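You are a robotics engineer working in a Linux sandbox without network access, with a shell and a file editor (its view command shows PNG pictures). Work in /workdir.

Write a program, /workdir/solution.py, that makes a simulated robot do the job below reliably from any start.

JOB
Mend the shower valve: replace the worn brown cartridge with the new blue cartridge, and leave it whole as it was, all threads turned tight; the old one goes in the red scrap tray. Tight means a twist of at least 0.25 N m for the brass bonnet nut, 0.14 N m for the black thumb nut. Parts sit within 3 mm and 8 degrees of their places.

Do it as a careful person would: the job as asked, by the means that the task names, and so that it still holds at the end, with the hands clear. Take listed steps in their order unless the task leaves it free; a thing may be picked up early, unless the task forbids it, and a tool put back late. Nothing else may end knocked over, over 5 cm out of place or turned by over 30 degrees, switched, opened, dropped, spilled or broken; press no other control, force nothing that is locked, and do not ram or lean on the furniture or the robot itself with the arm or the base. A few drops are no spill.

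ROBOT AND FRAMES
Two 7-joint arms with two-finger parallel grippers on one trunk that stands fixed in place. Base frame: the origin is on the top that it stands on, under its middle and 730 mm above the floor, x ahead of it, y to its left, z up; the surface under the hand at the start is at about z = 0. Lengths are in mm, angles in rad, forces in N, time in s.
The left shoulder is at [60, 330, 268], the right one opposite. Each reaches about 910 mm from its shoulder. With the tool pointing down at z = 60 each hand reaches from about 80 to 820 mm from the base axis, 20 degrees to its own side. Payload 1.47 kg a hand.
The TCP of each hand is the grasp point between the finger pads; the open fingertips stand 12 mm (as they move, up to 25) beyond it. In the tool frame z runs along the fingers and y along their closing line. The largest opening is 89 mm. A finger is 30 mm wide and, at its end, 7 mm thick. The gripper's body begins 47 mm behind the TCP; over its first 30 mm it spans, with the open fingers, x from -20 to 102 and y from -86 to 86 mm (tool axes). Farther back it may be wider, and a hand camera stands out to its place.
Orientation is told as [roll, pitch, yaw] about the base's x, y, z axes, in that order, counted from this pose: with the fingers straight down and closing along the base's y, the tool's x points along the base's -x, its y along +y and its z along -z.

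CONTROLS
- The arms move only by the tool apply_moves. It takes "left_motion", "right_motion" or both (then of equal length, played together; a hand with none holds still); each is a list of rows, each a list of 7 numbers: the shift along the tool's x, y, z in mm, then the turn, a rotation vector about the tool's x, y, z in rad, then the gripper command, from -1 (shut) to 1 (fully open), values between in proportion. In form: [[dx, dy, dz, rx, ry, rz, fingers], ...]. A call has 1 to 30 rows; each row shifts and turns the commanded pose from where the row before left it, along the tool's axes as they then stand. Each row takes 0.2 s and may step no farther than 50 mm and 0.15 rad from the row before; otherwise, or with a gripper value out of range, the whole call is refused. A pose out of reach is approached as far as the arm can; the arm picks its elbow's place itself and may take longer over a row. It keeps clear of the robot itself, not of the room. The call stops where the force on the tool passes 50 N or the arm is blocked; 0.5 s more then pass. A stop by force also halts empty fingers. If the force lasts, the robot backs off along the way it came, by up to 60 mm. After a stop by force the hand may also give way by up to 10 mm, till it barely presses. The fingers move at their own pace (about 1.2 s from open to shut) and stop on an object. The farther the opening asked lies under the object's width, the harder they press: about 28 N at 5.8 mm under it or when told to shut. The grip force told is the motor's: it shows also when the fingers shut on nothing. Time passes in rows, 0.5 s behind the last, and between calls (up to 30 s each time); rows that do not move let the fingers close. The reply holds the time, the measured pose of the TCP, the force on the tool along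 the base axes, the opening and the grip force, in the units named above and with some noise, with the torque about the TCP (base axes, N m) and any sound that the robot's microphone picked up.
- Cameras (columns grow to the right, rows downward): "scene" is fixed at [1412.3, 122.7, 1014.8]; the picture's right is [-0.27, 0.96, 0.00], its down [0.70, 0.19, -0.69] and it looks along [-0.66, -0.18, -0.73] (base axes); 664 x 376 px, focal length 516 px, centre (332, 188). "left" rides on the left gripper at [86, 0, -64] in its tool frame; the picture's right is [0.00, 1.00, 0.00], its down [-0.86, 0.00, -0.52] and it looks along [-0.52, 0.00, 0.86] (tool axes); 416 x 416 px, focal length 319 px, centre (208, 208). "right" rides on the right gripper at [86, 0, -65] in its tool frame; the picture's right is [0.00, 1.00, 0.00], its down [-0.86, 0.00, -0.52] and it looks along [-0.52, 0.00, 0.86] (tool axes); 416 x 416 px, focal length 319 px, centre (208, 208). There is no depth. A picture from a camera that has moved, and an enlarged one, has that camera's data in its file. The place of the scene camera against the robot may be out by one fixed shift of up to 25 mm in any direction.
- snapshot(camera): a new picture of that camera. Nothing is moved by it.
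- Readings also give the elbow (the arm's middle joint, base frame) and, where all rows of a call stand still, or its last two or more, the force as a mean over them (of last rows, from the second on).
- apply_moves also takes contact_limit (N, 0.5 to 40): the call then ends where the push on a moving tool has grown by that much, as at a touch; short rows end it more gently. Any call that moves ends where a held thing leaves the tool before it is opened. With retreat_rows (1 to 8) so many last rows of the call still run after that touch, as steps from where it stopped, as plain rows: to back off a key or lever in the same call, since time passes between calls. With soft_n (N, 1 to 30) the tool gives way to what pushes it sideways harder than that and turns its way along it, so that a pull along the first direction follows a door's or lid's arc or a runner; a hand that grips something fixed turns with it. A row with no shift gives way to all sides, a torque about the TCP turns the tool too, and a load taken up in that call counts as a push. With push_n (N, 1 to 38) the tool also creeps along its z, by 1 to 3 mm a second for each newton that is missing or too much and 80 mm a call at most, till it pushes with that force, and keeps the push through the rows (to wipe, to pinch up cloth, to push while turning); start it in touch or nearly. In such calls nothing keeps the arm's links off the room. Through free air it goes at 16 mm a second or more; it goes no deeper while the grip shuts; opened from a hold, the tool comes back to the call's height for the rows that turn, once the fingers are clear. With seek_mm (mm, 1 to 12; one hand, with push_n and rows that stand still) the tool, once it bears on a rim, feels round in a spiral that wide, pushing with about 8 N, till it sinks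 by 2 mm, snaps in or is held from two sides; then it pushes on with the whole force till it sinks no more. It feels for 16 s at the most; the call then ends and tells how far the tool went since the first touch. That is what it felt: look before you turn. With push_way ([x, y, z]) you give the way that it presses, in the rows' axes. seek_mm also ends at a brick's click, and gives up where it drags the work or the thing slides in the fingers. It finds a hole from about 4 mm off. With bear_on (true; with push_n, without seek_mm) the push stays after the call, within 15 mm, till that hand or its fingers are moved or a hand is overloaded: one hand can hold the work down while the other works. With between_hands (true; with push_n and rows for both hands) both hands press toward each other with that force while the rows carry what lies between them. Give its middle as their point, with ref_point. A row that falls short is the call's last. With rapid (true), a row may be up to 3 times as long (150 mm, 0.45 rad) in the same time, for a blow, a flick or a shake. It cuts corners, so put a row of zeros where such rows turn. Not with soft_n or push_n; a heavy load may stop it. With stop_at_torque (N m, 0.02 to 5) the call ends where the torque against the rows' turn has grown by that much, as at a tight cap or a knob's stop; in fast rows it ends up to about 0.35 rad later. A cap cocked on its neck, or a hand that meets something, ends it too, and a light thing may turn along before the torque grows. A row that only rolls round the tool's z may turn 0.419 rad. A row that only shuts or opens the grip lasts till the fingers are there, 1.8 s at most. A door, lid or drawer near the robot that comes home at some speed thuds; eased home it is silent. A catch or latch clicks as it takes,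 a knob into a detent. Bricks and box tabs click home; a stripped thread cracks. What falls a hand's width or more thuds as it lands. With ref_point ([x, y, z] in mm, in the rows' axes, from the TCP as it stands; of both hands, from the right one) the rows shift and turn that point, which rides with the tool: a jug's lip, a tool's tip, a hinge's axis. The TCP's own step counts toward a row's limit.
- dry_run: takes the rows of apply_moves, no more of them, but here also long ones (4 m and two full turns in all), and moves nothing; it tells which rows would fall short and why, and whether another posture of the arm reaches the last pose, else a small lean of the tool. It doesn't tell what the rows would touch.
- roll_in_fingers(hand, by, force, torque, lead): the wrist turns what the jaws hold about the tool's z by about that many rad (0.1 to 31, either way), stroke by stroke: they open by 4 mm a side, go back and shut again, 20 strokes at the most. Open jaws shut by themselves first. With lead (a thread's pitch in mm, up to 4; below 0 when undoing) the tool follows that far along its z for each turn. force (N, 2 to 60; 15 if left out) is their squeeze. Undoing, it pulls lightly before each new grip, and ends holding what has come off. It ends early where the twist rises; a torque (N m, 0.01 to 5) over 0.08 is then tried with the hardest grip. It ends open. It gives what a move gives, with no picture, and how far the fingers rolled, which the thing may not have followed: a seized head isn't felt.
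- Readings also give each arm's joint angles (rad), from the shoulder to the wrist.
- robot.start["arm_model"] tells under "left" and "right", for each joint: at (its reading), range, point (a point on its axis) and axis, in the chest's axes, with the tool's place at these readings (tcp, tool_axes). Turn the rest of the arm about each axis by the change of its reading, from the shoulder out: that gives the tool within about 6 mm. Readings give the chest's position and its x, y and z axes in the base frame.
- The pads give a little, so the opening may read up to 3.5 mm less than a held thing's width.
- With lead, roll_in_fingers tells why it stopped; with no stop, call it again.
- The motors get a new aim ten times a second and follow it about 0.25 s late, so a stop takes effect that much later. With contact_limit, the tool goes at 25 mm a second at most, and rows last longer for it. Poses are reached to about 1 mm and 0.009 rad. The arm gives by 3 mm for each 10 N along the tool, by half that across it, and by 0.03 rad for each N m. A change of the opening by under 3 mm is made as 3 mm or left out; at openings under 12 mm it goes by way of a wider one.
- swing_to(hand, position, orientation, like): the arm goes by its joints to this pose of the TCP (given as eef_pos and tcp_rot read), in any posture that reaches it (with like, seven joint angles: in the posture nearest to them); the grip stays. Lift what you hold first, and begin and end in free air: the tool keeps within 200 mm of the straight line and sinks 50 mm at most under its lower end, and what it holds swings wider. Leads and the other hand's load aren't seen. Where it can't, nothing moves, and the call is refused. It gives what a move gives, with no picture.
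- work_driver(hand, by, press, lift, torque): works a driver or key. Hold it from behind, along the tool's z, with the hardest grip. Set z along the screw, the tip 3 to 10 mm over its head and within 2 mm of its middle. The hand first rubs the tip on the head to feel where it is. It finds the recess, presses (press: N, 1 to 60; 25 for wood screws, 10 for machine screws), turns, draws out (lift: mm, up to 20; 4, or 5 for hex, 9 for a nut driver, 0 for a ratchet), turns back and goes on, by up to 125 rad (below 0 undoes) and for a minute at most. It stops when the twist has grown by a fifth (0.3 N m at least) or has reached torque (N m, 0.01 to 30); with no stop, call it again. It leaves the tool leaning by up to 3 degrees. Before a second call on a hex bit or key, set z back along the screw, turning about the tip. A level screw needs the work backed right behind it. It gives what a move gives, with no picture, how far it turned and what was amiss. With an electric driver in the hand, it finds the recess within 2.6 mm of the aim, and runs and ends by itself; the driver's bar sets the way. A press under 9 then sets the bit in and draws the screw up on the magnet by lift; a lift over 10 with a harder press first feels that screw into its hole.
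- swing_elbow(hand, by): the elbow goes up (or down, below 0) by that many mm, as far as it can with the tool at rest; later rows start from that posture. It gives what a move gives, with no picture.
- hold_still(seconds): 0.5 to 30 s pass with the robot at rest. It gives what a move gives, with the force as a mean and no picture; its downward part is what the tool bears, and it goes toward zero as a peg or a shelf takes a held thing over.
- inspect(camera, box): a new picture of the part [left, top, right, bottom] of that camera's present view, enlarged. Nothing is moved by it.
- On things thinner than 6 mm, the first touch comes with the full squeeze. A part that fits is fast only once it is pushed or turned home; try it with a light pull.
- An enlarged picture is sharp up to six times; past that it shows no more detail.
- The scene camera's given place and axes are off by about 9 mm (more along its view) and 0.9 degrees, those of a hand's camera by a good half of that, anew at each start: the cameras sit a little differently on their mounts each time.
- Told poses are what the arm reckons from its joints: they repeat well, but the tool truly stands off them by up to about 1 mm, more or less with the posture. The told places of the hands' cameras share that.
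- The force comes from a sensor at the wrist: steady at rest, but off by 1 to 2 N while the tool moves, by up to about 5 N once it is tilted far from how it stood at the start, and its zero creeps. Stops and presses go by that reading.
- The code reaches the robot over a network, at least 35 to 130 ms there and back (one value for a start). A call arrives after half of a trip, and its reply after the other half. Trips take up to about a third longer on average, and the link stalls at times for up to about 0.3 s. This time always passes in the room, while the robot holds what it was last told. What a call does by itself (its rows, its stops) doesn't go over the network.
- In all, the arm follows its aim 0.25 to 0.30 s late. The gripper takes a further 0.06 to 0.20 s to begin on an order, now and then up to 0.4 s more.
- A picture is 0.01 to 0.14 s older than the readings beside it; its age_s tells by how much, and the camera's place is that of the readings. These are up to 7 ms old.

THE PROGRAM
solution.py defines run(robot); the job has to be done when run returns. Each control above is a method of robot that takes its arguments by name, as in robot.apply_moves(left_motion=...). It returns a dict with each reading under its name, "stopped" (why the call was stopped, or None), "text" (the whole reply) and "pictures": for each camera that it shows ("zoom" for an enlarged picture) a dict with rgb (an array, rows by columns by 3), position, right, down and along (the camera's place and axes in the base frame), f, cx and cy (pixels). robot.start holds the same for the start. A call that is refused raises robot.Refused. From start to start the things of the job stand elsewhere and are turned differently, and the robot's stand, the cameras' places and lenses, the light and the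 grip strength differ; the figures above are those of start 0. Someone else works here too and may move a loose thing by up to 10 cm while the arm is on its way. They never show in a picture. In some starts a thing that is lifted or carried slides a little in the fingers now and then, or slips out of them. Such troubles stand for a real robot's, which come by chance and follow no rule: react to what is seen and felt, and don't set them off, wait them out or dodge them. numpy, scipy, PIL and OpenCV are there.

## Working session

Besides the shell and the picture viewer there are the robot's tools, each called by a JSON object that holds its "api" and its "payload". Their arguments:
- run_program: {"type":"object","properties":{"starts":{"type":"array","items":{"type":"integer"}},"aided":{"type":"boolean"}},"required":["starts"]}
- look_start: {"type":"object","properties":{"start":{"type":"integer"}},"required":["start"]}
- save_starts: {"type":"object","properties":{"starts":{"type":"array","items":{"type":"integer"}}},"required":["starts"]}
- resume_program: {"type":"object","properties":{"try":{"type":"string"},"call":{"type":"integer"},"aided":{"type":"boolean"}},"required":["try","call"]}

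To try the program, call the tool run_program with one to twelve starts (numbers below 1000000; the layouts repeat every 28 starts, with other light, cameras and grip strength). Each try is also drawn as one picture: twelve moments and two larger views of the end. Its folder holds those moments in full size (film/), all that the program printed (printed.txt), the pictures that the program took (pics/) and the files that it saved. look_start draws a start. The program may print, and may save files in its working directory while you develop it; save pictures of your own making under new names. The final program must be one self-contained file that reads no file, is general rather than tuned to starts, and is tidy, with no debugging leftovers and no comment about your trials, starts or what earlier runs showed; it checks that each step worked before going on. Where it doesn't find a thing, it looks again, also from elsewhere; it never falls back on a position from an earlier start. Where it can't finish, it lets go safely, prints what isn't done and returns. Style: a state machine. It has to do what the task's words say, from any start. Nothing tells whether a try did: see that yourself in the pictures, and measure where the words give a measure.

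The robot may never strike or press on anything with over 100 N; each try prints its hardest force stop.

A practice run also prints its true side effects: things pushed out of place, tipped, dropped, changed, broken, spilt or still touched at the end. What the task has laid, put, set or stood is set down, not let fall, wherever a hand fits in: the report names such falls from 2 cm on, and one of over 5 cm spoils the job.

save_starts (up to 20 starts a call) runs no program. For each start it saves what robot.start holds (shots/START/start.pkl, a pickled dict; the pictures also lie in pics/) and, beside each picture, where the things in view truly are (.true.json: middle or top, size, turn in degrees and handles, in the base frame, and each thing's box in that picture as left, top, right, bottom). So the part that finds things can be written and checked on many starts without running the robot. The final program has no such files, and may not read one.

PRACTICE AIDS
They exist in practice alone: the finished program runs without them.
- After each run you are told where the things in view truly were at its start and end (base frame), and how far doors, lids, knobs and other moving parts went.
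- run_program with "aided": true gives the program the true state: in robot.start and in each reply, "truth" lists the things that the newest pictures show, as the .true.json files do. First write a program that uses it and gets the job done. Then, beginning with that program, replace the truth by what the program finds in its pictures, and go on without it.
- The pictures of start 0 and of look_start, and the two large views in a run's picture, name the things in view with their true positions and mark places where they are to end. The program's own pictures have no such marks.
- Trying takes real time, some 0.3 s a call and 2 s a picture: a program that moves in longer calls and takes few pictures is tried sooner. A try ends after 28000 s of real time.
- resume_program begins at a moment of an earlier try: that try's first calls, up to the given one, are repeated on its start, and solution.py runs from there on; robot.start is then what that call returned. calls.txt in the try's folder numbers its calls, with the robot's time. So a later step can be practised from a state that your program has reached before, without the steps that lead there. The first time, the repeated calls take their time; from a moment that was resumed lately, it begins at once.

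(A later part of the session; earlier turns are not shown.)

```bash
cd /workdir && sed -n 270,345p runs/031_start64/printed.txt | cut -c1-260
```

```text
    fit (v29) (P[ 395.35 -270.06   12.  ] tilt0.0@75 yaw-15.0 0.80)
  confirm brass bonnet nut -> True cpu0.1
  first_hold brass bonnet nut -> Hold([ 395.35 -270.06   46.  ] lean[0. 0. 0.] side-45 w50 o65 c0.27) cpu0.0
    #277 t862 apply1 [411.0, -274.0, 131.1] [0.0, -0.005, 2.355] F [-0.7, 0.0, 0.2] gap 64.8 J 0.2 -0.2 -0.0 2.6 0.0 0.8 0.9 E -0/297
    #278 t863 apply4 [395.0, -270.0, 65.5] [-0.001, 0.0, 2.355] F [-0.6, -0.2, 0.1] gap 64.8 J 0.2 -0.1 0.0 2.7 0.0 0.5 1.0 E 0/297
    #279 t865 apply5c [395.5, -270.1, 45.8] [-0.001, 0.0, 2.355] F [-0.6, -0.2, 0.2] gap 64.8 J 0.2 -0.0 0.0 2.7 0.0 0.5 1.0 E -0/295
    #280 t867 apply1 [395.4, -270.1, 45.8] [-0.001, 0.0, 2.355] F [-0.6, 0.0, 0.6] gap 49.5 J 0.2 -0.0 0.0 2.7 0.0 0.5 1.0 E -0/295
    #281 t868 apply3c [395.5, -270.4, 58.0] [-0.001, 0.0, 2.355] F [-0.7, -0.1, -0.9] gap 49.5 J 0.2 -0.1 0.0 2.7 0.0 0.5 1.0 E 0/296
== fit_on [brass bonnet nut] call 281 t868 wall2148
    #282 t872 apply16 [560.3, -62.9, 268.6] [0.002, 0.002, 2.354] F [-0.7, -0.2, -0.9] gap 49.5 J 0.3 0.3 0.2 1.5 -0.1 1.3 1.3 E -12/262
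    fit (v30) (P[560.16 -62.89 234.98] tilt0.3@76 yaw14.3 0.89)
    fit (v30) (P[560.09 -62.66 234.78] tilt0.2@95 yaw14.4 0.90)
  grip [-0.39 -0.09 33.82] tilt [-0.04 -0.01] spin -59.5 True
    #284 t873 apply1 [560.4, -63.0, 269.0] [0.0, 0.002, 2.354] F [-0.5, -0.5, -1.0] gap 49.5 J 0.3 0.3 0.2 1.5 -0.1 1.3 1.3 E -11/262
    fit (v31) (P[ 593.9  -107.54    0.  ] tilt0.0@0 yaw45.0 0.54)
    fit (v32) (P[ 593.76 -107.48    0.  ] tilt0.0@0 yaw45.0 0.61)
  aim_at_guide brass bonnet nut -> P[ 593.76 -107.48   88.  ] tilt0.0@0 yaw45.0 cpu0.1
    #287 t875 apply4 [593.6, -108.4, 195.4] [-0.002, 0.004, 2.354] F [-0.7, 0.2, -0.7] gap 49.5 J 0.3 0.4 0.1 1.6 -0.1 1.1 1.2 E -12/252
    #288 t876 apply1 [593.8, -108.3, 195.0] [0.0, 0.004, 2.354] F [-0.6, -0.1, -0.9] gap 49.5 J 0.3 0.4 0.1 1.6 -0.1 1.1 1.2 E -12/251
    #289 t879 apply14c [593.6, -108.4, 141.1] [0.0, 0.002, 2.354] F [-0.5, -0.3, -1.0] gap 49.5 J 0.3 0.4 0.1 1.7 -0.1 1.0 1.2 E -13/242
      lean 139.1:-1
    #291 t880 apply1c [593.3, -107.6, 136.0] [0.002, 0.002, 2.354] F [-0.5, -0.2, -0.9] gap 49.5 J 0.3 0.5 0.1 1.7 -0.1 1.0 1.2 E -13/241
    #292 t882 apply5c [593.8, -107.3, 126.5] [0.002, 0.002, 2.354] F [-0.5, 0.0, 0.6] gap 49.5 J 0.3 0.5 0.1 1.7 -0.1 1.0 1.2 E -13/238 r5: TOUCH
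    #293 t883 apply1 [593.8, -107.3, 126.4] [0.002, 0.002, 2.354] F [-0.6, -0.1, 0.1] gap 58.0 J 0.3 0.5 0.1 1.7 -0.1 1.0 1.2 E -13/238
    #294 t884 apply1 [593.8, -108.5, 126.7] [-0.007, -0.002, 2.355] F [-0.9, 0.0, 0.2] gap 58.0 J 0.3 0.5 0.1 1.7 -0.1 1.0 1.2 E -13/239
    #295 t920 roll_0 [594.1, -109.4, 127.0] [-0.005, 0.002, -0.225] F [-0.4, -0.1, 0.2] gap 74.5 J 1.3 1.4 -1.7 1.6 1.4 1.7 3.1 E 205/56 the right upper arm leant on something, up to 16 N stopped: the arm was blocked fingers rolled: 5.253 strokes: 5
    #296 t922 apply1 [594.3, -109.6, 127.3] [-0.005, 0.002, -0.225] F [-0.4, -0.1, 0.1] gap 58.5 J 1.3 1.4 -1.7 1.6 1.4 1.7 3.1 E 205/56
    #297 t922 apply1 [594.6, -109.5, 127.2] [-0.005, 0.002, -0.223] F [-0.6, -0.2, 0.3] gap 58.5 J 1.3 1.5 -1.7 1.6 1.4 1.7 3.1 E 204/42 the right upper arm leant on something, up to 25 N r1: the arm was blocked
fit_on, brass bonnet nut: the arm did not get where it was sent
== back_off [brass bonnet nut] call 297 t922 wall2286
    #298 t924 apply1 [594.6, -109.5, 127.3] [-0.005, 0.002, -0.223] F [-0.4, -0.2, 0.0] gap 66.5 J 1.3 1.5 -1.7 1.6 1.4 1.7 3.1 E 204/42
    #299 t927 apply10c [592.5, -106.3, 161.8] [-0.005, 0.0, -0.216] F [-0.4, -0.4, 0.1] gap 66.5 J 1.3 1.6 -2.0 1.6 1.6 2.0 3.1 E 191/7 right hand out of reach, approached as far as the arm can: row 10 (row 10: joint 7 at its end (1 is at the shoulder); sh the
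== take_off [brass bonnet nut] call 299 t927 wall2294
    #300 t928 apply29 [592.5, -104.9, 167.9] [-0.014, 0.0, -0.208] F [-0.4, 0.0, 0.2] gap 66.5 J 1.3 1.6 -2.0 1.6 1.6 2.0 3.1 E 189/11 right hand out of reach, approached as far as the arm can: row 1 (row 1: joint 7 at its end (1 is at the shoulder); shor
take_off, brass bonnet nut: the arm did not get where it was sent
== back_off [brass bonnet nut] call 300 t928 wall2295
    #301 t929 apply1 [592.4, -104.9, 168.7] [-0.014, 0.0, -0.208] F [-0.4, -0.3, 0.2] gap 74.5 J 1.3 1.6 -2.0 1.6 1.6 2.0 3.1 E 189/11
    #302 t931 apply10c [591.7, -103.3, 187.5] [-0.014, 0.0, -0.208] F [-0.2, -0.4, 0.2] gap 74.5 J 1.2 1.6 -2.0 1.5 1.6 2.0 3.1 E 183/16 right hand out of reach, approached as far as the arm can: row 6 (row 6: joint 7 at its end (1 is at the shoulder); shor
== take_off [brass bonnet nut] call 302 t931 wall2299
    #303 t937 apply27 [483.5, -150.7, 390.7] [-0.003, 0.0, -2.735] F [-0.4, -0.2, -0.1] gap 74.5 J 1.4 1.2 -2.2 1.5 1.1 2.2 -0.8 E 192/144
    #304 t937 apply1 [483.0, -149.3, 389.8] [-0.002, 0.0, -2.737] F [-0.2, -0.1, 0.1] gap 74.5 J 1.4 1.2 -2.2 1.5 1.1 2.2 -0.8 E 193/143
    #305 t941 swing0 [482.7, -149.8, 390.5] [0.001, 0.003, -2.742] F [-0.2, 0.0, 0.2] gap 74.5 J 0.5 -0.0 -0.0 1.6 -0.0 1.6 0.0 E -1/295
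    #306 t943 apply9 [616.7, -118.7, 238.8] [0.002, 0.0, 2.36] F [-0.3, -0.2, -0.4] gap 74.5 J 0.4 0.4 -0.1 1.4 0.0 1.3 1.1 E 6/245
    #307 t944 apply1 [617.6, -120.2, 240.6] [0.0, 0.0, 2.361] F [-0.6, -0.2, 0.3] gap 74.5 J 0.4 0.4 -0.1 1.4 0.0 1.3 1.1 E 6/245
    fit (v33) (P[ 593.49 -107.54    0.  ] tilt0.0@0 yaw45.0 0.39)
  first_hold brass bonnet nut -> Hold([ 593.49 -107.54  122.  ] lean[0. 0. 0.] side-15 w50 o65 c0.58) cpu0.0
    #310 t946 apply1 [617.5, -120.1, 240.5] [0.0, 0.0, 2.352] F [-0.4, -0.2, 0.2] gap 65.2 J 0.4 0.4 -0.1 1.4 0.0 1.3 1.1 E 6/245
    #311 t948 apply7 [594.6, -107.4, 143.0] [0.0, -0.004, 2.881] F [-0.6, -0.1, 0.1] gap 65.2 J 0.4 0.4 0.0 1.7 -0.0 1.0 0.7 E -1/242
    #312 t948 apply1 [592.0, -108.4, 141.4] [0.0, 0.004, 2.883] F [-0.3, -0.3, 0.1] gap 65.2 J 0.4 0.4 0.0 1.7 -0.0 1.0 0.7 E -1/244
    #313 t950 apply5c [592.7, -107.5, 121.9] [0.0, 0.004, 2.883] F [-0.5, -0.1, 0.2] gap 65.2 J 0.4 0.5 0.0 1.7 -0.0 0.9 0.7 E -1/239
    #314 t952 apply1 [592.9, -106.9, 122.2] [-0.002, 0.005, 2.878] F [1.3, 2.2, -0.1] gap 49.5 J 0.4 0.5 0.0 1.7 -0.0 0.9 0.7 E -1/239
    #315 t953 apply1 [592.9, -106.9, 122.2] [-0.002, 0.005, 2.878] F [1.1, 2.2, 0.0] gap 49.5 J 0.4 0.5 0.0 1.7 -0.0 0.9 0.7 E -1/239
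    #316 t953 apply1 [592.9, -106.9, 122.2] [-0.002, 0.005, 2.878] F [-0.4, 0.6, 0.2] gap 49.5 J 0.4 0.5 0.0 1.7 -0.0 0.9 0.7 E -1/239
    #317 t978 roll_0 [593.5, -106.7, 128.3] [-0.007, 0.0, 0.431] F [-0.3, -0.3, -1.0] gap 49.5 J -0.2 0.6 0.7 1.7 -0.4 1.0 -2.9 E -74/226 fingers rolled: -6.981 strokes: 3 stopped: it has come off its thread and is still held
    #318 t980 apply3c [593.5, -107.0, 140.3] [-0.007, 0.0, 0.431] F [-0.5, 0.0, -1.1] gap 49.5 J -0.2 0.5 0.7 1.7 -0.4 1.0 -2.9 E -73/229
== fit_on [brass bonnet nut] call 318 t980 wall2421
    #319 t986 apply30 [566.6, -70.5, 259.8] [0.0, 0.001, -3.099] F [-0.4, -0.1, -1.1] gap 49.5 J 0.3 0.3 0.2 1.5 -0.1 1.3 0.5 E -17/261
    #320 t988 apply6 [560.8, -62.5, 270.5] [-0.002, 0.001, 2.36] F [-0.3, 0.0, -0.7] gap 49.5 J 0.4 0.3 0.1 1.5 -0.0 1.3 1.3 E -9/262
    #321 t989 apply1 [560.2, -63.8, 267.8] [-0.001, 0.002, 2.363] F [-0.4, 0.0, -0.8] gap 49.5 J 0.4 0.3 0.1 1.5 -0.0 1.3 1.3 E -10/263
    fit (v34) (P[560.5  -64.06 237.02] tilt0.0@167 yaw-24.9 0.86)
    fit (v34) (P[560.33 -64.05 236.89] tilt0.4@51 yaw-25.1 0.86)
  grip [ 0.2   0.12 30.91] tilt [ 0.08 -0.42] spin -19.5 True
    #323 t990 apply1 [560.4, -63.7, 268.0] [-0.001, 0.002, 2.363] F [-0.4, -0.1, -0.7] gap 49.5 J 0.4 0.3 0.1 1.5 -0.0 1.3 1.3 E -10/263
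    #324 t991 apply1 [560.7, -62.6, 270.1] [-0.002, 0.002, 2.354] F [-0.4, -0.1, -0.9] gap 49.5 J 0.4 0.3 0.1 1.5 -0.0 1.3 1.3 E -9/262
    fit (v35) (P[ 594.01 -107.7     0.  ] tilt0.0@0 yaw45.0 0.52)
    fit (v36) (P[ 594.01 -107.58    0.  ] tilt0.0@0 yaw45.0 0.59)
  aim_at_guide brass bonnet nut -> P[ 594.01 -107.58   88.  ] tilt0.0@0 yaw45.0 cpu0.1
    #327 t992 apply4 [592.7, -107.6, 192.7] [-0.002, 0.002, 2.354] F [-0.4, 0.2, -1.0] gap 49.5 J 0.3 0.4 0.1 1.6 -0.0 1.1 1.2 E -9/252
    #328 t993 apply1 [592.4, -107.6, 192.4] [-0.002, 0.002, 2.354] F [-0.3, 0.0, -0.9] gap 49.5 J 0.3 0.4 0.1 1.6 -0.0 1.1 1.2 E -9/252
    #329 t994 apply1 [594.3, -107.1, 193.0] [-0.009, -0.004, 2.355] F [-0.5, -0.1, -0.9] gap 49.5 J 0.3 0.4 0.1 1.6 -0.0 1.1 1.2 E -10/251
    #330 t998 apply14c [593.4, -107.5, 139.6] [-0.012, 0.004, 2.354] F [-0.2, 0.0, -1.0] gap 49.5 J 0.3 0.4 0.1 1.7 -0.1 1.0 1.2 E -11/243
    #331 t998 apply1c [593.3, -107.9, 135.9] [-0.011, 0.004, 2.354] F [-0.4, -0.1, -0.9] gap 49.5 J 0.3 0.4 0.1 1.7 -0.1 1.0 1.2 E -10/243
      lean 133.4:-1
    #333 t1001 apply5c [593.3, -106.9, 123.5] [-0.005, -0.004, 2.356] F [0.2, 0.5, -1.6] gap 49.2 J 0.3 0.5 0.1 1.7 -0.1 0.9 1.2 E -11/239 r5: TOUCH
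    #334 t1002 apply1 [594.1, -107.3, 123.5] [-0.005, -0.004, 2.356] F [0.1, -0.2, 0.2] gap 58.8 J 0.3 0.5 0.1 1.7 -0.1 0.9 1.2 E -11/238
    #335 t1003 apply1 [594.5, -108.6, 126.4] [0.002, 0.0, 2.356] F [-0.4, -0.1, 0.0] gap 58.5 J 0.3 0.5 0.1 1.7 -0.1 1.0 1.2 E -10/238
```

```bash
cd /workdir && cat src/40_arm.py src/80_job.py
```

```text
# ---------------------------------------------------------------- the arm

class Setback(Exception):
    """A step has not worked; the message says how."""


class Dropped(Setback):
    """What the fingers held has slipped out."""


def attitude(pose):
    """A tool pose's lean from straight down (a rotation vector) and its camera's bearing."""
    lean = swing(-Z, pose.axis)
    return rotvec(lean), bearing(lean.T @ pose.R[:, 0])


def line(start, goal, step=45.0, roll=None):
    """Poses a row apart from start to goal. `roll` says which way round the camera goes."""
    (lean0, side0), (lean1, side1) = attitude(start), attitude(goal)
    roll = wrap(side1 - side0) if roll is None else roll
    count = int(np.ceil(max(norm(goal.p - start.p) / step, (abs(roll) + norm(lean1 - lean0)) / 0.14, 1)))
    return [Pose(start.p + t * (goal.p - start.p), rot(lean0 + t * (lean1 - lean0)) @ hand_axes(side0 + t * roll))
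            for t in np.arange(1, count + 1) / count]


class Arm:
    """One arm: its readings, the pose it was last sent to, and moves made of rows."""

    WRIST_LENGTH, WRIST_OFFSET, FOREARM_RADIUS, SPAN = 247.0, 76.0, 52.0, 648.0
    SURE_ROLL, MOST_ROLL = 2.45, 2.95

    def __init__(self, robot, side):
        self.robot, self.side = robot, side
        self.shoulder = vec(*robot.start["chest position"]) + robot.start["arm_model"][side]["point"][0]
        self.held_width = None
        self.read(robot.start)
        self.aim, self.opening, self.idle_force = self.pose, self.gap, self.reading

    def read(self, reply):
        self.text, side = reply["text"], self.side
        turn = Rotation.from_euler("xyz", reply[side + "_tcp_rot"]).as_matrix()
        self.pose = Pose(reply[side + "_eef_pos"], turn @ DOWN)
        self.reading = vec(*reply[side + "_wrist_force"])
        self.gap, self.joints = reply[side + "_finger_gap"], reply[side + "_joint angles"]
        whole = not reply["stopped"] and "out of reach" not in self.text
        if not whole:
            self.aim = self.pose
        if self.held_width and (self.gap < self.held_width - 6 or "left the tool" in self.text):
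            self.held_width = None
            raise Dropped("it slipped out of the fingers")
        return whole

    @property
    def force(self):
        return self.reading - self.idle_force

    def azimuth(self, point):
        return bearing(point - self.shoulder)

    def roll_of(self, pose):
        """How far the camera is turned from pointing away from the shoulder."""
        return wrap(attitude(pose)[1] - self.azimuth(pose((0, 0, -self.WRIST_LENGTH))))

    def roll_to(self, goal):
        """The turn of the camera that leads to the goal without passing the last joint's stop."""
        now = wrap(self.roll_of(self.aim) + self.joints[6]) - self.joints[6]
        rough = self.roll_of(goal) - now
        return rough + wrap(attitude(goal)[1] - attitude(self.aim)[1] - rough)

    def reaches(self, pose, spare=6.0, roll=SURE_ROLL):
        wrist = pose((0, 0, -self.WRIST_LENGTH)) - self.shoulder
        span = np.hypot(wrist @ pose.axis, norm(np.cross(wrist, pose.axis)) - self.WRIST_OFFSET)
        return span < self.SPAN - spare and norm(wrist[:2]) > 220 and abs(self.roll_of(pose)) < roll

    def forearm(self, pose):
        """Points along the lowest line that the forearm may take with the tool at this pose."""
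        wrist = pose((0, 0, -self.WRIST_LENGTH))
        inward = self.shoulder - wrist
        joint = wrist + self.WRIST_OFFSET * unit(inward - pose.axis * (inward @ pose.axis))
        return joint + np.outer(np.arange(0, 250, 10), unit(self.shoulder - joint))

    def rows(self, path):
        grip = float(np.clip(2 * self.opening / WIDE_OPEN - 1, -1, 1))
        return [[*map(float, a.local(b.p)), *map(float, rotvec(a.R.T @ b.R)), grip]
                for a, b in zip([self.aim] + path, path)]

    def could_follow(self, path):
        rows = self.rows(path[::-int(np.ceil(len(path) / 30))][::-1])
        return "would fall short" not in self.robot.dry_run(**{self.side + "_motion": rows})["text"]

    def play(self, path, **options):
        """Sends the tool through the poses, a row each. Tells whether nothing stopped it."""
        for first in range(0, len(path), 30):
            rows = self.rows(path[first:first + 30])
            self.aim = path[first:first + 30][-1]
            if not self.read(self.robot.apply_moves(**{self.side + "_motion": rows}, **options)):
                return False
        return True

    def fly(self, path):
        """A move through free air."""
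        goal = path[-1]
        if not self.play(path):
            raise Setback("the arm did not get where it was sent")
        self.idle_force = self.reading
        if norm(self.pose.p - goal.p) > 1.3 or norm(rotvec(self.pose.R.T @ goal.R)) > 0.013:
            self.aim = self.pose
            self.play(line(self.aim, goal))

    def feel(self, goal, limit=4.0):
        """A slow move that ends at a touch. Tells whether it went all the way."""
        return self.play(line(self.aim, goal, 4.0), contact_limit=limit)

    def home_in(self, goal):
        """Comes down on the goal by short steps, each of which makes up for half of the last one's error."""
        for rise in (6, 3, 0):
            self.aim = self.aim.nudged(np.r_[self.pose.p - self.aim.p, rotvec(self.pose.R @ self.aim.R.T)] / 2)
            if not self.feel(goal.shifted(rise * Z), 3):
                break

    def lean_on(self, depth):
        """One short step down, or up, that also gives way to any sideways force."""
        sideways = flat(self.force)
        self.play([self.aim.shifted(0.25 * sideways * (norm(sideways) > 1) - Z * depth)])

    def relax(self):
        """Takes the strain out of the arm: the tool then neither pushes nor pulls."""
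        if norm(self.force) > 6:
            self.play([self.pose])
        for _ in range(4):
            if norm(self.force) < 2.5:
                break
            self.play([self.aim.shifted(self.force * (0.2, 0.2, 0.45))])
        self.aim = self.pose

    def swing_to(self, goal, like):
        orientation = Rotation.from_matrix(goal.R @ DOWN).as_euler("xyz")
        self.read(self.robot.swing_to(hand=self.side, position=goal.p.tolist(), orientation=orientation.tolist(),
                                      like=like))
        self.aim = self.pose

    def set_fingers(self, opening):
        self.held_width, self.opening = None, opening
        self.play([self.aim])

    def roll_in_fingers(self, **how):
        """Gives the angle that the fingers rolled."""
        self.held_width = None
        self.read(self.robot.roll_in_fingers(hand=self.side, **how))
        self.aim, self.opening = self.pose, self.gap
        rolled = re.search(r"fingers rolled: (\S+)", self.text)
        return abs(float(rolled.group(1))) if rolled else 0.0

    def picture(self, box=None):
        if box is None:
            return self.robot.snapshot(camera=self.side)["pictures"][self.side]
        return self.robot.inspect(camera=self.side, box=box)["pictures"]["zoom"]


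# ---------------------------------------------------------------- the job

class Job:
    """The state machine. Each state is a method that does its work and gives the next state."""

    MOST_SETBACKS, MOST_TURNS = 9, 12   # for any one step

    def __init__(self, robot):
        self.robot = robot
        self.bench = bench = Bench()
        self.fitter = Fitter(robot, bench)
        off = [(part, self.park) for part in (bench.knob, *bench.nuts, bench.plate, bench.bonnet)]
        on = [(part, self.fit_on) for part in (bench.new, bench.bonnet, bench.plate, *bench.nuts, bench.knob)]
        scrapped = [(bench.old, self.scrap)]
        self.steps = off + scrapped + on + scrapped     # the last is a look that it still lies in the tray
        self.setbacks = self.turns = 0
        self.lost_at = None             # the last known pose of a part that has gone astray

    @property
    def part(self):
        return self.steps[0][0]

    def run(self):
        state = self.clear_left_arm
        while state is not None:
            try:
                state = state()
            except (Setback, self.robot.Refused, ValueError, cv2.error) as setback:
                state = self.note(setback, state)

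    def note(self, setback, state):
        print(f"{state.__name__}, {self.part.name if self.steps else 'valve'}: {setback}")
        fitter = self.fitter
        if isinstance(setback, Dropped):
            part, grip = fitter.load
            part.pose, part.seated, fitter.load = None, False, None
            self.lost_at = fitter.arm.pose * grip
        if state == self.give_up:
            return self.finish
        if state == self.finish:
            return None
        self.setbacks += 1
        return self.give_up if self.setbacks > self.MOST_SETBACKS else self.back_off

    # ---- states

    def clear_left_arm(self):
        arm = Arm(self.robot, "left")
        raised = arm.pose.raised_to(420)
        aside = Pose(flat(arm.shoulder) + (240, 190, 420), raised.R)
        arm.play(line(arm.aim, raised, 25) + [raised] + line(raised, aside))
        self.fitter.arm.fly(line(self.fitter.arm.aim, self.fitter.drawn_in(self.fitter.arm.aim.raised_to(380))))
        self.fitter.straighten()
        return self.choose

    def choose(self):
        if self.bench.bare is None:
            return self.survey
        if not self.steps:
            return self.finish
        if self.fitter.load:
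            return self.steps[0][1]
        return self.take_off if self.part.seated else self.pick_up

    def survey(self):
        self.fitter.survey(self.setbacks)
        self.setbacks = 0
        return self.choose

    def take_off(self):
        fitter, part = self.fitter, self.part
        fitter.locate_valve()
        hold = fitter.first_hold(part, fitter.holds_along(part))
        if hold is None:
            raise Setback("the hand cannot get at it")
        fitter.grasp(part, hold)
        if part.thread:
            fitter.unscrew(part)
        fitter.lift()
        return self.choose

    def pick_up(self):
        fitter, part = self.fitter, self.part
        if part is self.bench.old and part.pose is None and fitter.tray_is_filled():
            return self.next_step
        fitter.locate(part, self.lost_at)
        hold = fitter.first_hold(part, fitter.holds_along(part))
        if hold is None:
            return self.turn_upright
        fitter.grasp(part, hold)
        fitter.lift()
        return self.choose

    def turn_upright(self):
        """Stands a fallen or ill-placed part on the board, by way of its side if need be."""
        fitter, part = self.fitter, self.part
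        self.turns += 1
        if self.turns > self.MOST_TURNS:
            raise Setback("it does not stay upright")
        plan = fitter.plan_turn(part)
        if plan is None:
            raise Setback("the hand cannot get at it")
        hold, place = plan
        fitter.grasp(part, hold)
        fitter.lift()
        fitter.set_down(place)
        return self.pick_up

    def put_aside(self):
        fitter = self.fitter
        if self.setbacks:
            fitter.measure_grip()
        (part, grip), width = fitter.load, round(fitter.arm.gap)
        place = fitter.place_for(part, grip, width)
        if place is None:
            raise Setback("there is no room to set it down")
        fitter.set_down(place)
        part.pose = place * grip
        return self.choose

    def park(self):
        self.put_aside()
        return self.next_step

    def scrap(self):
        fitter = self.fitter
        fitter.locate_tray()
        fitter.check_grip()
        fitter.touch_down(fitter.place_in_tray(), 35)
        if not fitter.tray_is_under_hand():
            raise Setback("the tray is no longer there")
        fitter.let_go()
        return self.check_tray

    def check_tray(self):
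        self.part.pose, self.lost_at = None, self.bench.tray.pose
        if not self.fitter.tray_is_filled():
            raise Setback("it is not in the tray")
        return self.next_step

    def fit_on(self):
        fitter, part = self.fitter, self.part
        fitter.go_to_see(self.bench.valve.pose((0, 0, 115)), 225, size=70)
        fitter.check_grip()
        fitter.locate_valve()
        seat = fitter.aim_at_guide(part)
        fitter.slip_over(seat)
        part.seated = True
        if part.thread:
            fitter.screw_on(seat)
        elif part is self.bench.knob:
            fitter.press(seat.p[2] + 2, 24)
            fitter.let_go()
            fitter.press_on_top(part)
        else:
            fitter.press(seat.p[2] - 8, fitter.PUSH)
            fitter.let_go()
        return self.check_seat

    def check_seat(self):
        fitter, bench, part = self.fitter, self.bench, self.part
        bench.put_valve(bench.valve.pose)
        view, seat = fitter.locate_valve(), bench.seat_of(part)
        shape = STEM if part is bench.new else part.shape
        pose, agreed = best_fit(shape, [seat.shifted(rise * Z) for rise in (0, 4, 8, 14)], [view], RISE, 3, 0.6)
        if agreed < 0.45 and part is not bench.new:
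            pose = fitter.examine(part, part.place, 15)
        square = pose is not None and norm(flat(pose.p - seat.p)) < 3 and pose.tilt < 4 * DEGREE
        if square and abs(pose.p[2] - seat.p[2]) < 2.6:
            return self.next_step
        part.pose, part.seated, self.lost_at = pose, square and part.round, seat
        raise Setback("it does not sit in its place")

    def next_step(self):
        self.steps.pop(0)
        self.setbacks = self.turns = 0
        self.fitter.failed.clear()
        return self.choose

    def back_off(self):
        fitter, arm = self.fitter, self.fitter.arm
        arm.relax()
        if fitter.load:
            fitter.lift()
            return self.put_aside if self.setbacks % 2 == 0 else self.choose
        arm.set_fingers(min(arm.gap + 8, WIDE_OPEN))
        arm.feel(arm.aim.shifted(-40 * arm.aim.axis), 6)
        plate = self.bench.plate
        hard_to_get = self.setbacks > 1 and not self.part.seated and self.steps[0][1] == self.park
        return self.postpone if hard_to_get and plate.seated else self.choose

    def postpone(self):
        """Leaves a fallen part till the plate is off, when there is more to see and more room."""
        self.steps.insert(self.steps.index((self.bench.plate, self.park)) + 1, self.steps[0])
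        return self.next_step

    def give_up(self):
        if self.fitter.load:
            self.fitter.lift()
            self.put_aside()
        return self.finish

    def finish(self):
        for part, state in self.steps[:-1] or self.steps:
            print(f"Not done: {state.__name__.replace('_', ' ')}, {part.name}")
        fitter, arm = self.fitter, self.fitter.arm
        if fitter.load:
            arm.feel(Pose(flat(arm.aim.p), arm.aim.R), 3)
            fitter.let_go()
        arm.play(line(arm.aim, fitter.drawn_in(arm.aim.raised_to(330)), 25))
        return None


def run(robot):
    Job(robot).run()
```

```bash
cd /workdir && cat src/70_hand.py
```

```text
# ---------------------------------------------------------------- handling parts

class Hold:
    """A way to take a part: the tool's pose, the width it shuts on and how far it opens for it."""

    def __init__(self, tool, width, opening, cost):
        self.tool, self.width, self.opening, self.cost = tool, width, opening, cost


class Fitter(Scout):
    """The working arm as it takes, carries, turns and presses parts."""

    PUSH, STROKE = 37.0, 4.0

    def __init__(self, robot, bench):
        super().__init__(robot, bench)
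        self.failed = []                # tool poses that have led to setbacks

    @property
    def foot(self):
        """Where the foot of the held part is."""
        return self.arm.pose(self.load[1].p)

    def setbacks_at(self, tool):
        return sum(norm(tool.p - other.p) < 25 and norm(rotvec(tool.R.T @ other.R)) < 0.2 for other in self.failed)

    def dislike(self, tool):
        """The cost of a tool pose for its lean, for its camera's side and for past setbacks."""
        lean, side = attitude(tool)
        overrolled = abs(self.arm.roll_of(tool)) > self.arm.SURE_ROLL
        return norm(lean) + 0.3 * abs(wrap(side - self.front)) + overrolled + self.setbacks_at(tool)

    def forearm_room(self, tool):
        return self.bench.among_things(self.arm.forearm(tool), enough=90.0).min() - self.arm.FOREARM_RADIUS

    # ---- choosing holds and places

    def rate(self, part, tool, width, margin=1.5):
        """The hold with the tool at this pose, or None if the hand cannot be there."""
        arm, bench = self.arm, self.bench
        shut = part.pose.local(tool(hand_points(width + 3)[0]))
        if (not all(arm.reaches(tool.shifted(rise * Z), roll=arm.MOST_ROLL) for rise in (0, 60))
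                or bench.headroom(tool, width) < 1 or self.forearm_room(tool) < 5
                or part.shape.distance(shut).min() < 0.5 or PALM.distance(tool.local(part.pose(part.skin))).min() < 5):
            return None
        for opening in (width + 15, width + 7):
            room, hover = bench.room(tool, opening, but=[part]), self.backed_off(part, tool, opening)
            way_in = line(hover.shifted(60 * Z), hover, 20) + line(hover, tool, 10)
            if room > margin and all(bench.room(pose, opening, but=[part]) > margin for pose in way_in):
                cost = self.dislike(tool) + 4 / np.clip(room, 1, 15) + (opening < width + 10)
                return Hold(tool, width, opening, cost)
        return None

    def holds_along(self, part):
        """Holds with the tool along the part's axis, as it has to be held on the valve."""
        if part.pose.tilt > (40 if part.round else 60) * DEGREE:
            return []
        turn, holds = swing(Z, part.pose.axis), []
        keeps_turn = part in (self.bench.plate, self.bench.knob)        # held from its front, it goes back as it was
        front = bearing(-part.pose.R[:, 1]) if keeps_turn else self.front
        for aside in wrap(around(12)):
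            hold = self.rate(part, Pose(part.pose((0, 0, part.grip)), turn @ hand_axes(front + aside)), part.width)
            if hold:
                hold.cost += 0.6 * abs(aside) * keeps_turn
                holds.append(hold)
        return sorted(holds, key=lambda hold: hold.cost)

    def pinches(self, part):
        """Tool poses that pinch the part by a waist or by its end faces, with widths and costs."""
        arm, axis = self.arm, part.pose.axis
        leans = np.arange(-55, 66, 10) * DEGREE
        if abs(axis[2]) > 0.6:
            turns = [hand_axes(side, lean) for side, lean in product(self.front + around(12), leans)]
        else:
            turns = [hand_axes(side, lean) for side, lean in product(bearing(axis) + around(4), leans)]
            turns += [rot(axis * roll) @ hand_axes(side, lean)
                      for side, lean, roll in product(bearing(axis) + around(2), leans[::2], (-0.7, -0.35, 0.35, 0.7))]
        for R in turns:
            along = R[:, 1] @ axis
            if abs(along) < 0.8:
                R, waists = swing(R[:, 1], R[:, 1] - along * axis) @ R, part.waists
            else:
                R, waists = swing(R[:, 1], along * axis) @ R, [(part.height / 2, round(part.height))]
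            for (height, width), aside, depth in product(waists, (0, -6, 6, -11, 11), (13, 8, 4)):
                tool = Pose(part.pose((0, 0, height)) - R @ (aside, 0, finger_reach(width) - depth), R)
                if 10 <= width < 70 and arm.reaches(tool, roll=arm.MOST_ROLL) and self.bench.headroom(tool, width) > 1:
                    yield tool, width, self.dislike(tool) + abs(aside) / 25 + 3 / depth

    def backed_off(self, part, tool, opening):
        """The tool drawn back along its axis till the fingers are clear of the part."""
        tips = fingers(round(opening)).corners * (1, 0, 1)
        for distance in range(10, 130, 5):
            back = tool.shifted(-distance * tool.axis)
            if back.local(part.pose(part.skin))[:, 2].min() > tips[:, 2].max() + 8 or distance >= 70:
                return back

    def can_approach(self, part, hold):
        return self.arm.could_follow(self.route(self.backed_off(part, hold.tool, hold.opening)) + [hold.tool])

    def first_hold(self, part, holds):
        return next((hold for hold in holds[:8] if self.can_approach(part, hold)), None)

    def free_spots(self, part):
        """Bare spots on the board that leave room round the part, the handiest first."""
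        bench = self.bench
        points = bench.board.pose(bench.GRID[::4, ::4].reshape(-1, 3))
        size = np.ptp(part.shape.corners[:, :2], axis=0).min() / 2
        room = bench.among_things(points + 10 * Z, [part], size + 60) - size
        if part.round and bench.plate.seated:           # keep the roomiest spot free for the plate
            spots = self.free_spots(bench.plate)
            for kept in spots[np.argsort(-bench.bare_round(spots), kind="stable")[:1]]:
                room = np.minimum(room, np.linalg.norm(points - kept, axis=1) - bench.plate.shape.radius - size)
        away = np.linalg.norm(points - flat(self.arm.shoulder), axis=1)
        good = (bench.bare_round(points) > size + 8) & (room > 12) & (290 < away) & (away < 690)
        forward = np.maximum(-bench.board.pose.local(points)[:, 1], 0)      # toward the table's edge
        cost = (np.linalg.norm(points - flat(bench.valve.place), axis=1) + 3 * np.maximum(45 - room, 0)
                + (0.8 * forward + 2 * np.maximum(50 + size - bench.from_board_edge(points), 0)) * part.round)
        for loose in set(bench.known([part])) & {bench.tray, bench.new}:
            cost += np.maximum(220 - np.linalg.norm(points - flat(loose.place), axis=1), 0)
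        return points[good][np.argsort(cost[good])]

    def stances(self, part, grip, width):
        """Ways to rest a part so held on its foot, else on its side, else on its head, the best first.

        Each is a cost, that tilt at rest, and the tool's pose with the part over the origin.
        """
        level, stances = hand_axes(0), []
        axis = level @ grip.axis
        hinge, tilt = unit(np.cross(axis, Z)), angle_between(axis, Z)
        points, spare = map(np.concatenate, zip(hand_points(width), hand_points(width + 15)))
        for rest, slack in ((0, part.steady), (np.pi / 2, 8 * DEGREE), (np.pi, part.steady)):
            for share in (0, 0.5, 1) if abs(tilt - rest) > slack else (0,):
                tool = Pose((0, 0, 0), rot(hinge * (tilt - rest - np.sign(tilt - rest) * share * slack)) @ level)
                held = tool * grip
                bottom = held(part.shape.corners)[:, 2].min()
                fall = max(0.0, bottom + 1 - (tool(points)[:, 2] - spare).min())
                if tool.axis[2] < -0.45 and fall < 15 * part.steady:
                    cost = 3 * rest + 0.5 * share + 0.2 * fall + norm(attitude(tool)[0])
                    stances.append((cost, rest, tool.shifted(Z * (fall - bottom) - flat(held(part.shape.middle)))))
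        return sorted(stances, key=lambda stance: stance[0])

    def can_take_again(self, part, pose, rest):
        """Whether the hand could take the part up from this pose, to fit it or to turn it farther."""
        if rest == 0:
            tools = [Pose(pose.p + Z * part.grip, hand_axes(self.arm.azimuth(pose.p)))]
        else:
            turns = [hand_axes(bearing(way * pose.axis), lean * DEGREE) for way, lean in ((1, -35), (-1, 55))]
            tools = [Pose(pose((0, 0, part.waists[0][0])) - 20 * R[:, 2], R) for R in turns]
        return any(self.arm.reaches(tool) and self.arm.reaches(tool.shifted(100 * Z))
                   and (rest == 0 or self.has_room(part, tool, part.width, 15)) for tool in tools)

    def has_room(self, part, tool, width, margin, grip=None):
        load = None if grip is None else (part, grip)
        return (all(self.bench.room(tool.shifted(rise * Z), width + 15, load, [part]) > margin for rise in (0, 40, 80))
                and self.forearm_room(tool) > 5)

    def place_for(self, part, grip, width):
        """The tool pose that sets the part down on the board, upright if that can be, or None."""
        arm, spots = self.arm, self.free_spots(part)[:200]
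        for _, rest, stance in self.stances(part, grip, width)[:4]:
            turned = [Pose((0, 0, 0), rot(Z * side)) * stance for side in self.front + around(12)]
            options = [(self.dislike(tool) + 0.02 * rank, tool.shifted(spot))
                       for tool in turned for rank, spot in enumerate(spots)]
            tools = [tool for _, tool in sorted(options, key=lambda option: option[0])]
            fitting = (tool for margin, tool in product((20, 8), tools)
                       if self.bench.bare_round((tool * grip)(part.shape.corners)).min() > margin / 2
                       and arm.reaches(tool) and arm.reaches(tool.shifted(80 * Z))
                       and all(norm(tool.p - other.p) > 40 for other in self.failed)
                       and self.has_room(part, tool, width, margin, grip)
                       and self.can_take_again(part, tool * grip, rest))
            for tool in islice(fitting, 6):
                if tool.axis[2] < -0.95 or arm.could_follow(self.route(tool.shifted(60 * Z)) + [tool]):
                    return tool
        return None

    def plan_turn(self, part):
        """A hold on the part and a place for it that leave it nearer to upright, or None."""
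        plans = []
        for tool, width, cost in self.pinches(part):
            stances = self.stances(part, tool.inverse() * part.pose, width)
            plans += [(cost + stance[0], tool, width) for stance in stances[:1]]
        plans.sort(key=lambda plan: plan[0])
        for margin in (1.5, -3.0):
            tried = []
            for _, tool, width in plans:
                fresh = len(tried) < 12 and all(norm(rotvec(tool.R.T @ other.R)) > 0.1 for other in tried)
                hold = fresh and self.rate(part, tool, width, margin)
                if hold:
                    tried.append(tool)
                    place = self.can_approach(part, hold) and self.place_for(part, tool.inverse() * part.pose, width)
                    if place:
                        return hold, place
        return None

    def ways_into_tray(self):
        """Tool poses that stand the held cartridge aslant in the tray, each with its cost."""
        (part, grip), tray = self.load, self.bench.tray.pose
        for yaw, slope in product(around(36), (26, 32, 38, 42, 45, 48, 52, 60, 75)):
            R = hand_axes(bearing(tray.R[:, 0]) + yaw, (90 - slope) * DEGREE)
            turned = Pose((0, 0, 0), swing(R @ grip.axis, -R[:, 2]) @ R)
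            offset = -flat(turned(grip.p)) - Z * (turned * grip)(part.shape.corners)[:, 2].min()
            for foot in (vec(x, y, TRAY_FLOOR) for x in range(-42, 43, 7) for y in range(-24, 25, 8)):
                over_rim = (np.abs(foot - part.height * heading(yaw))[:2] - (55, 40)).max()
                tool = turned.shifted(tray(foot) + offset)
                if over_rim < 10 and self.arm.reaches(tool, 3):
                    yield slope + 1.5 * max(over_rim + 8, 0) + abs(foot[1]) / 4 + 25 * self.setbacks_at(tool), tool

    def place_in_tray(self):
        """The tool pose that lays the held cartridge in the tray, as flat as the arm can."""
        bench = self.bench
        tools = [tool for _, tool in sorted(self.ways_into_tray(), key=lambda way: way[0])]
        for margin in (20, 10, 3):
            clear = (tool for tool in tools
                     if self.forearm_room(tool) > margin and self.arm.reaches(tool.shifted(40 * Z), 3)
                     and bench.headroom(tool, 25) > 12 and bench.room(tool.shifted(8 * Z), 25, self.load) > 4
                     and all(bench.room(tool.shifted(rise * Z), 25, self.load, [bench.tray]) > margin
                             for rise in (0, 50)))
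            for tool in islice(clear, 6):
                if self.arm.could_follow(self.route(tool.shifted(35 * Z)) + [tool]):
                    return tool
        raise Setback("the hand cannot get at the tray")

    # ---- taking and letting go

    def grasp(self, part, hold):
        arm = self.arm
        self.failed.append(hold.tool)
        arm.set_fingers(hold.opening)
        self.travel(self.backed_off(part, hold.tool, hold.opening))
        if not arm.feel(hold.tool) and norm(arm.pose.p - hold.tool.p) > 3:
            raise Setback("the fingers touched something on the way in")
        self.shut_on(hold.width)
        self.failed.pop()
        arm.held_width = hold.width
        self.take_up(part)

    def shut_on(self, width):
        arm = self.arm
        arm.set_fingers(0)
        gap = arm.gap
        if not width - 4 < gap < width + 3:
            arm.set_fingers(max(width, gap) + 8)
            raise Setback(f"the fingers shut to {gap:.0f} mm, not on it")
        arm.relax()

    def take_up(self, part):
        grip = self.arm.pose.inverse() * part.pose
        self.load = part, grip.shifted(-Y * grip(part.shape.middle)[1])

    def lift(self):
        """Draws the held part straight up till it is free, against friction if need be."""
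        arm, part = self.arm, self.load[0]
        on_guide = norm(flat(self.foot - self.bench.seat_of(part).p)) < 8
        top = arm.pose.p[2] + max(12.0, part.mouth + 4 - self.foot[2] if on_guide else 0.0)
        part.seated, part.pose = False, None
        while arm.pose.p[2] < top - 1.5 and not arm.feel(arm.aim.raised_to(top), 5):
            for step in range(100):
                arm.lean_on(-2.5)
                if step > 1 and arm.force[2] > -2.5:
                    break
                if arm.force[2] < (-18 if part.thread else -44) or arm.pose.p[2] > top + 4:
                    self.lower_again()
                    part.seated = on_guide
                    raise Setback("it does not come free")

    def lower_again(self):
        while self.arm.force[2] < -3:
            self.arm.lean_on(2.5)
        self.let_go()

    def let_go(self):
        arm, (part, grip) = self.arm, self.load
        arm.relax()
        part.pose, self.load = arm.pose * grip, None
        arm.set_fingers(arm.gap + 15)
        self.draw_back(part)

    def draw_back(self, part):
        self.arm.aim = self.arm.pose
        self.arm.play(line(self.arm.aim, self.backed_off(part, self.arm.aim, self.arm.gap), 12))

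    def touch_down(self, tool, clearance=25.0):
        """Lowers the held part till it touches what is under it."""
        self.failed.append(tool)
        self.travel(tool.shifted(clearance * Z))
        if self.arm.feel(tool.shifted(-16 * Z), 3):
            raise Setback("there is nothing under it where it was to stand")
        if self.arm.pose.p[2] > tool.p[2] + 11 or "blocked" in self.arm.text:
            raise Setback("it touched something before it was down")
        self.failed.pop()

    def set_down(self, tool):
        self.touch_down(tool)
        self.let_go()

    def measure_grip(self):
        """Sees how the part lies in the fingers. Tells whether it could be made out."""
        (part, grip), tool = self.load, self.arm.pose
        shape, pose = part.shape, tool * grip
        view = self.view(pose(shape.middle), shape.radius + 12, past_load=False)
        in_jaws = np.array([[*tool.R[:, 0], 0, 0, 0], [*tool.axis, 0, 0, 0], [0, 0, 0, *tool.R[:, 1]],
                            [0, 0, 0, *tool.axis]])
        slides = sorted(product((0, -4, 4), (0, 4, 8, 12, 16, -4), (0, -0.15, 0.15)),
                        key=lambda slide: norm(slide * vec(1, 1, 25)))
        starts = (pose.nudged(vec(*slide, 0) @ in_jaws, grip.local((0, 0, 15))) for slide in slides)
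        pose, agreed = best_fit(shape, starts, [view], in_jaws, 3, 0.62)
        pose, agreed = best_fit(shape, [pose], [view], WAYS, 1)
        if agreed > 0.45:
            self.load = part, tool.inverse() * pose
        return agreed > 0.45

    def check_grip(self):
        if not self.measure_grip():
            raise Setback("it is not to be made out in the fingers")

    # ---- work on the valve

    def poise_over(self, part, seat, rise):
        """Puts the open fingers squarely round a part that is so far up its thread."""
        arm = self.arm
        arm.set_fingers(part.width + 8)
        arm.fly(line(arm.aim, Pose(seat.p + Z * (rise + part.grip), hand_axes(attitude(arm.aim)[1]))))

    def stroke_and_pull(self, part):
        """One undoing stroke and a light pull in the same grip. Tells whether the part has come off."""
        arm = self.arm
        arm.fly(line(arm.aim, arm.aim, roll=arm.joints[6] - self.STROKE / 2))
        self.shut_on(part.width)
        arm.play(line(arm.aim, arm.aim.shifted(Z * part.thread.advance(self.STROKE)), roll=self.STROKE),
                 stop_at_torque=0.4)
        arm.relax()
        for _ in range(3):
            arm.lean_on(-1.5)
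            if arm.force[2] < -5:
                arm.relax()
                return False
        return True

    def unscrew(self, part):
        """Rolls the part nearly to the end of its thread, and takes it off by single strokes."""
        arm, thread, seat, rolled = self.arm, part.thread, self.bench.seat_of(part), 0.0
        self.load = None
        for _ in range(8):
            left = thread.angle - rolled
            if left > self.STROKE:
                rolled += arm.roll_in_fingers(by=-min(left - 2, 31), force=45, lead=-thread.pitch)
                off = "come off" in arm.text
            else:
                off = self.stroke_and_pull(part)
            if off:
                arm.opening, arm.held_width = 0, part.width
                self.load = part, Pose((0, 0, part.grip), rot(X * np.pi))
                return
            self.poise_over(part, seat, min(thread.advance(rolled), thread.travel) - 1)
        raise Setback("it does not come off its thread")

    def aim_at_guide(self, part):
        """The seat of the held part, as a close picture of its guide shows it."""
        valve = self.bench.valve.pose
        if not part.round:
            return valve * Pose(part.seat)
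        top = valve(part.seat * (1, 1, 0) + Z * part.mouth)
        shape = part.guide + CARTRIDGE.at(0, 0, CARTRIDGE_SEAT) if part is self.bench.bonnet else part.guide
        pose, agreed = best_fit(shape, [valve], [self.view(top, part.guide.radius + 5)], SLIDE, 1.5)
        return (pose if agreed > 0.35 else valve) * Pose(part.seat)

    def tool_at(self, seat):
        """The tool pose that puts the held part upright with its foot at the seat."""
        part, grip = self.load
        R = hand_axes(self.front)
        R = swing(R @ grip.axis, Z) @ R
        turn = 0.0 if part.round else bearing(seat.R[:, 0]) - bearing(R @ grip.R[:, 0])
        tools = [Pose(seat.p - turned @ grip.p, turned) for turned in (rot(Z * turn) @ R, rot(Z * (turn + np.pi)) @ R)]
        return next(filter(self.arm.reaches, tools), tools[0])

    def slip_over(self, seat):
        """Lowers the held part onto its guide till it meets its seat, thread or seal."""
        arm, part = self.arm, self.load[0]
        stem = CARTRIDGE_SEAT + 95 if part in (self.bench.plate, self.bench.bonnet) else 0
        clear = max(part.mouth + 12, stem + 7)
        on = part.mouth - 2 if part.round else seat.p[2] + 6       # the plate may hang on one stud
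        self.travel(self.tool_at(seat.raised_to(clear)))
        for shift in [0 * X] + [r * heading(a) for r, n in ((0, 1), (1.0, 4), (1.9, 6)) for a in around(n) + r]:
            aim = seat.shifted(shift)
            arm.fly(line(arm.aim, self.tool_at(aim.raised_to(clear))))
            arm.home_in(self.tool_at(aim.raised_to(part.mouth + 3)))
            arm.feel(self.tool_at(aim.shifted(-2 * Z)), 3)
            self.press(on - 2, 20 if part.round and not part.thread else 7)
            if self.foot[2] < on:
                return
            arm.relax()
            arm.play(line(arm.aim, arm.aim.shifted(Z * (clear - self.foot[2])), 8))
            self.measure_grip()
        raise Setback("it does not find its way on")

    def press(self, height, force):
        """Pushes the held part down till its foot is at that height or the push is that hard."""
        for _ in range(70):
            if self.arm.force[2] > force or self.foot[2] < height:
                break
            self.arm.lean_on(2.5)

    def press_on_top(self, part):
        """Pushes a seated part home with the tips of the shut fingers."""
        arm, top = self.arm, self.bench.seat_of(part)((0, 0, part.height + finger_reach(0)))
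        self.travel(Pose(top + 22 * Z, hand_axes(self.front)))
        arm.set_fingers(0)
        if arm.feel(arm.aim.shifted(-27 * Z), 3):
            raise Setback("it is not where it was put")
        for _ in range(40):
            if arm.force[2] > self.PUSH:
                break
            arm.lean_on(2.5)
        arm.relax()
        arm.fly([arm.aim.shifted(25 * Z)])

    def screw_on(self, seat):
        """Turns the part that has just been put on its thread till a second try finds it tight."""
        arm, (part, grip) = self.arm, self.load
        thread, rolled, tight = part.thread, 0.0, False
        arm.relax()
        part.pose, self.load = arm.pose * grip, None
        for _ in range(9):
            self.poise_over(part, seat, max(thread.travel - thread.advance(rolled), 0))
            more = arm.roll_in_fingers(by=31, force=20, lead=thread.pitch, torque=thread.twist)
            was_tight, tight, rolled = tight, "rose to the torque" in arm.text, rolled + more
            if tight and was_tight and more < 1:
                return self.draw_back(part)
        raise Setback("it does not get tight")
```

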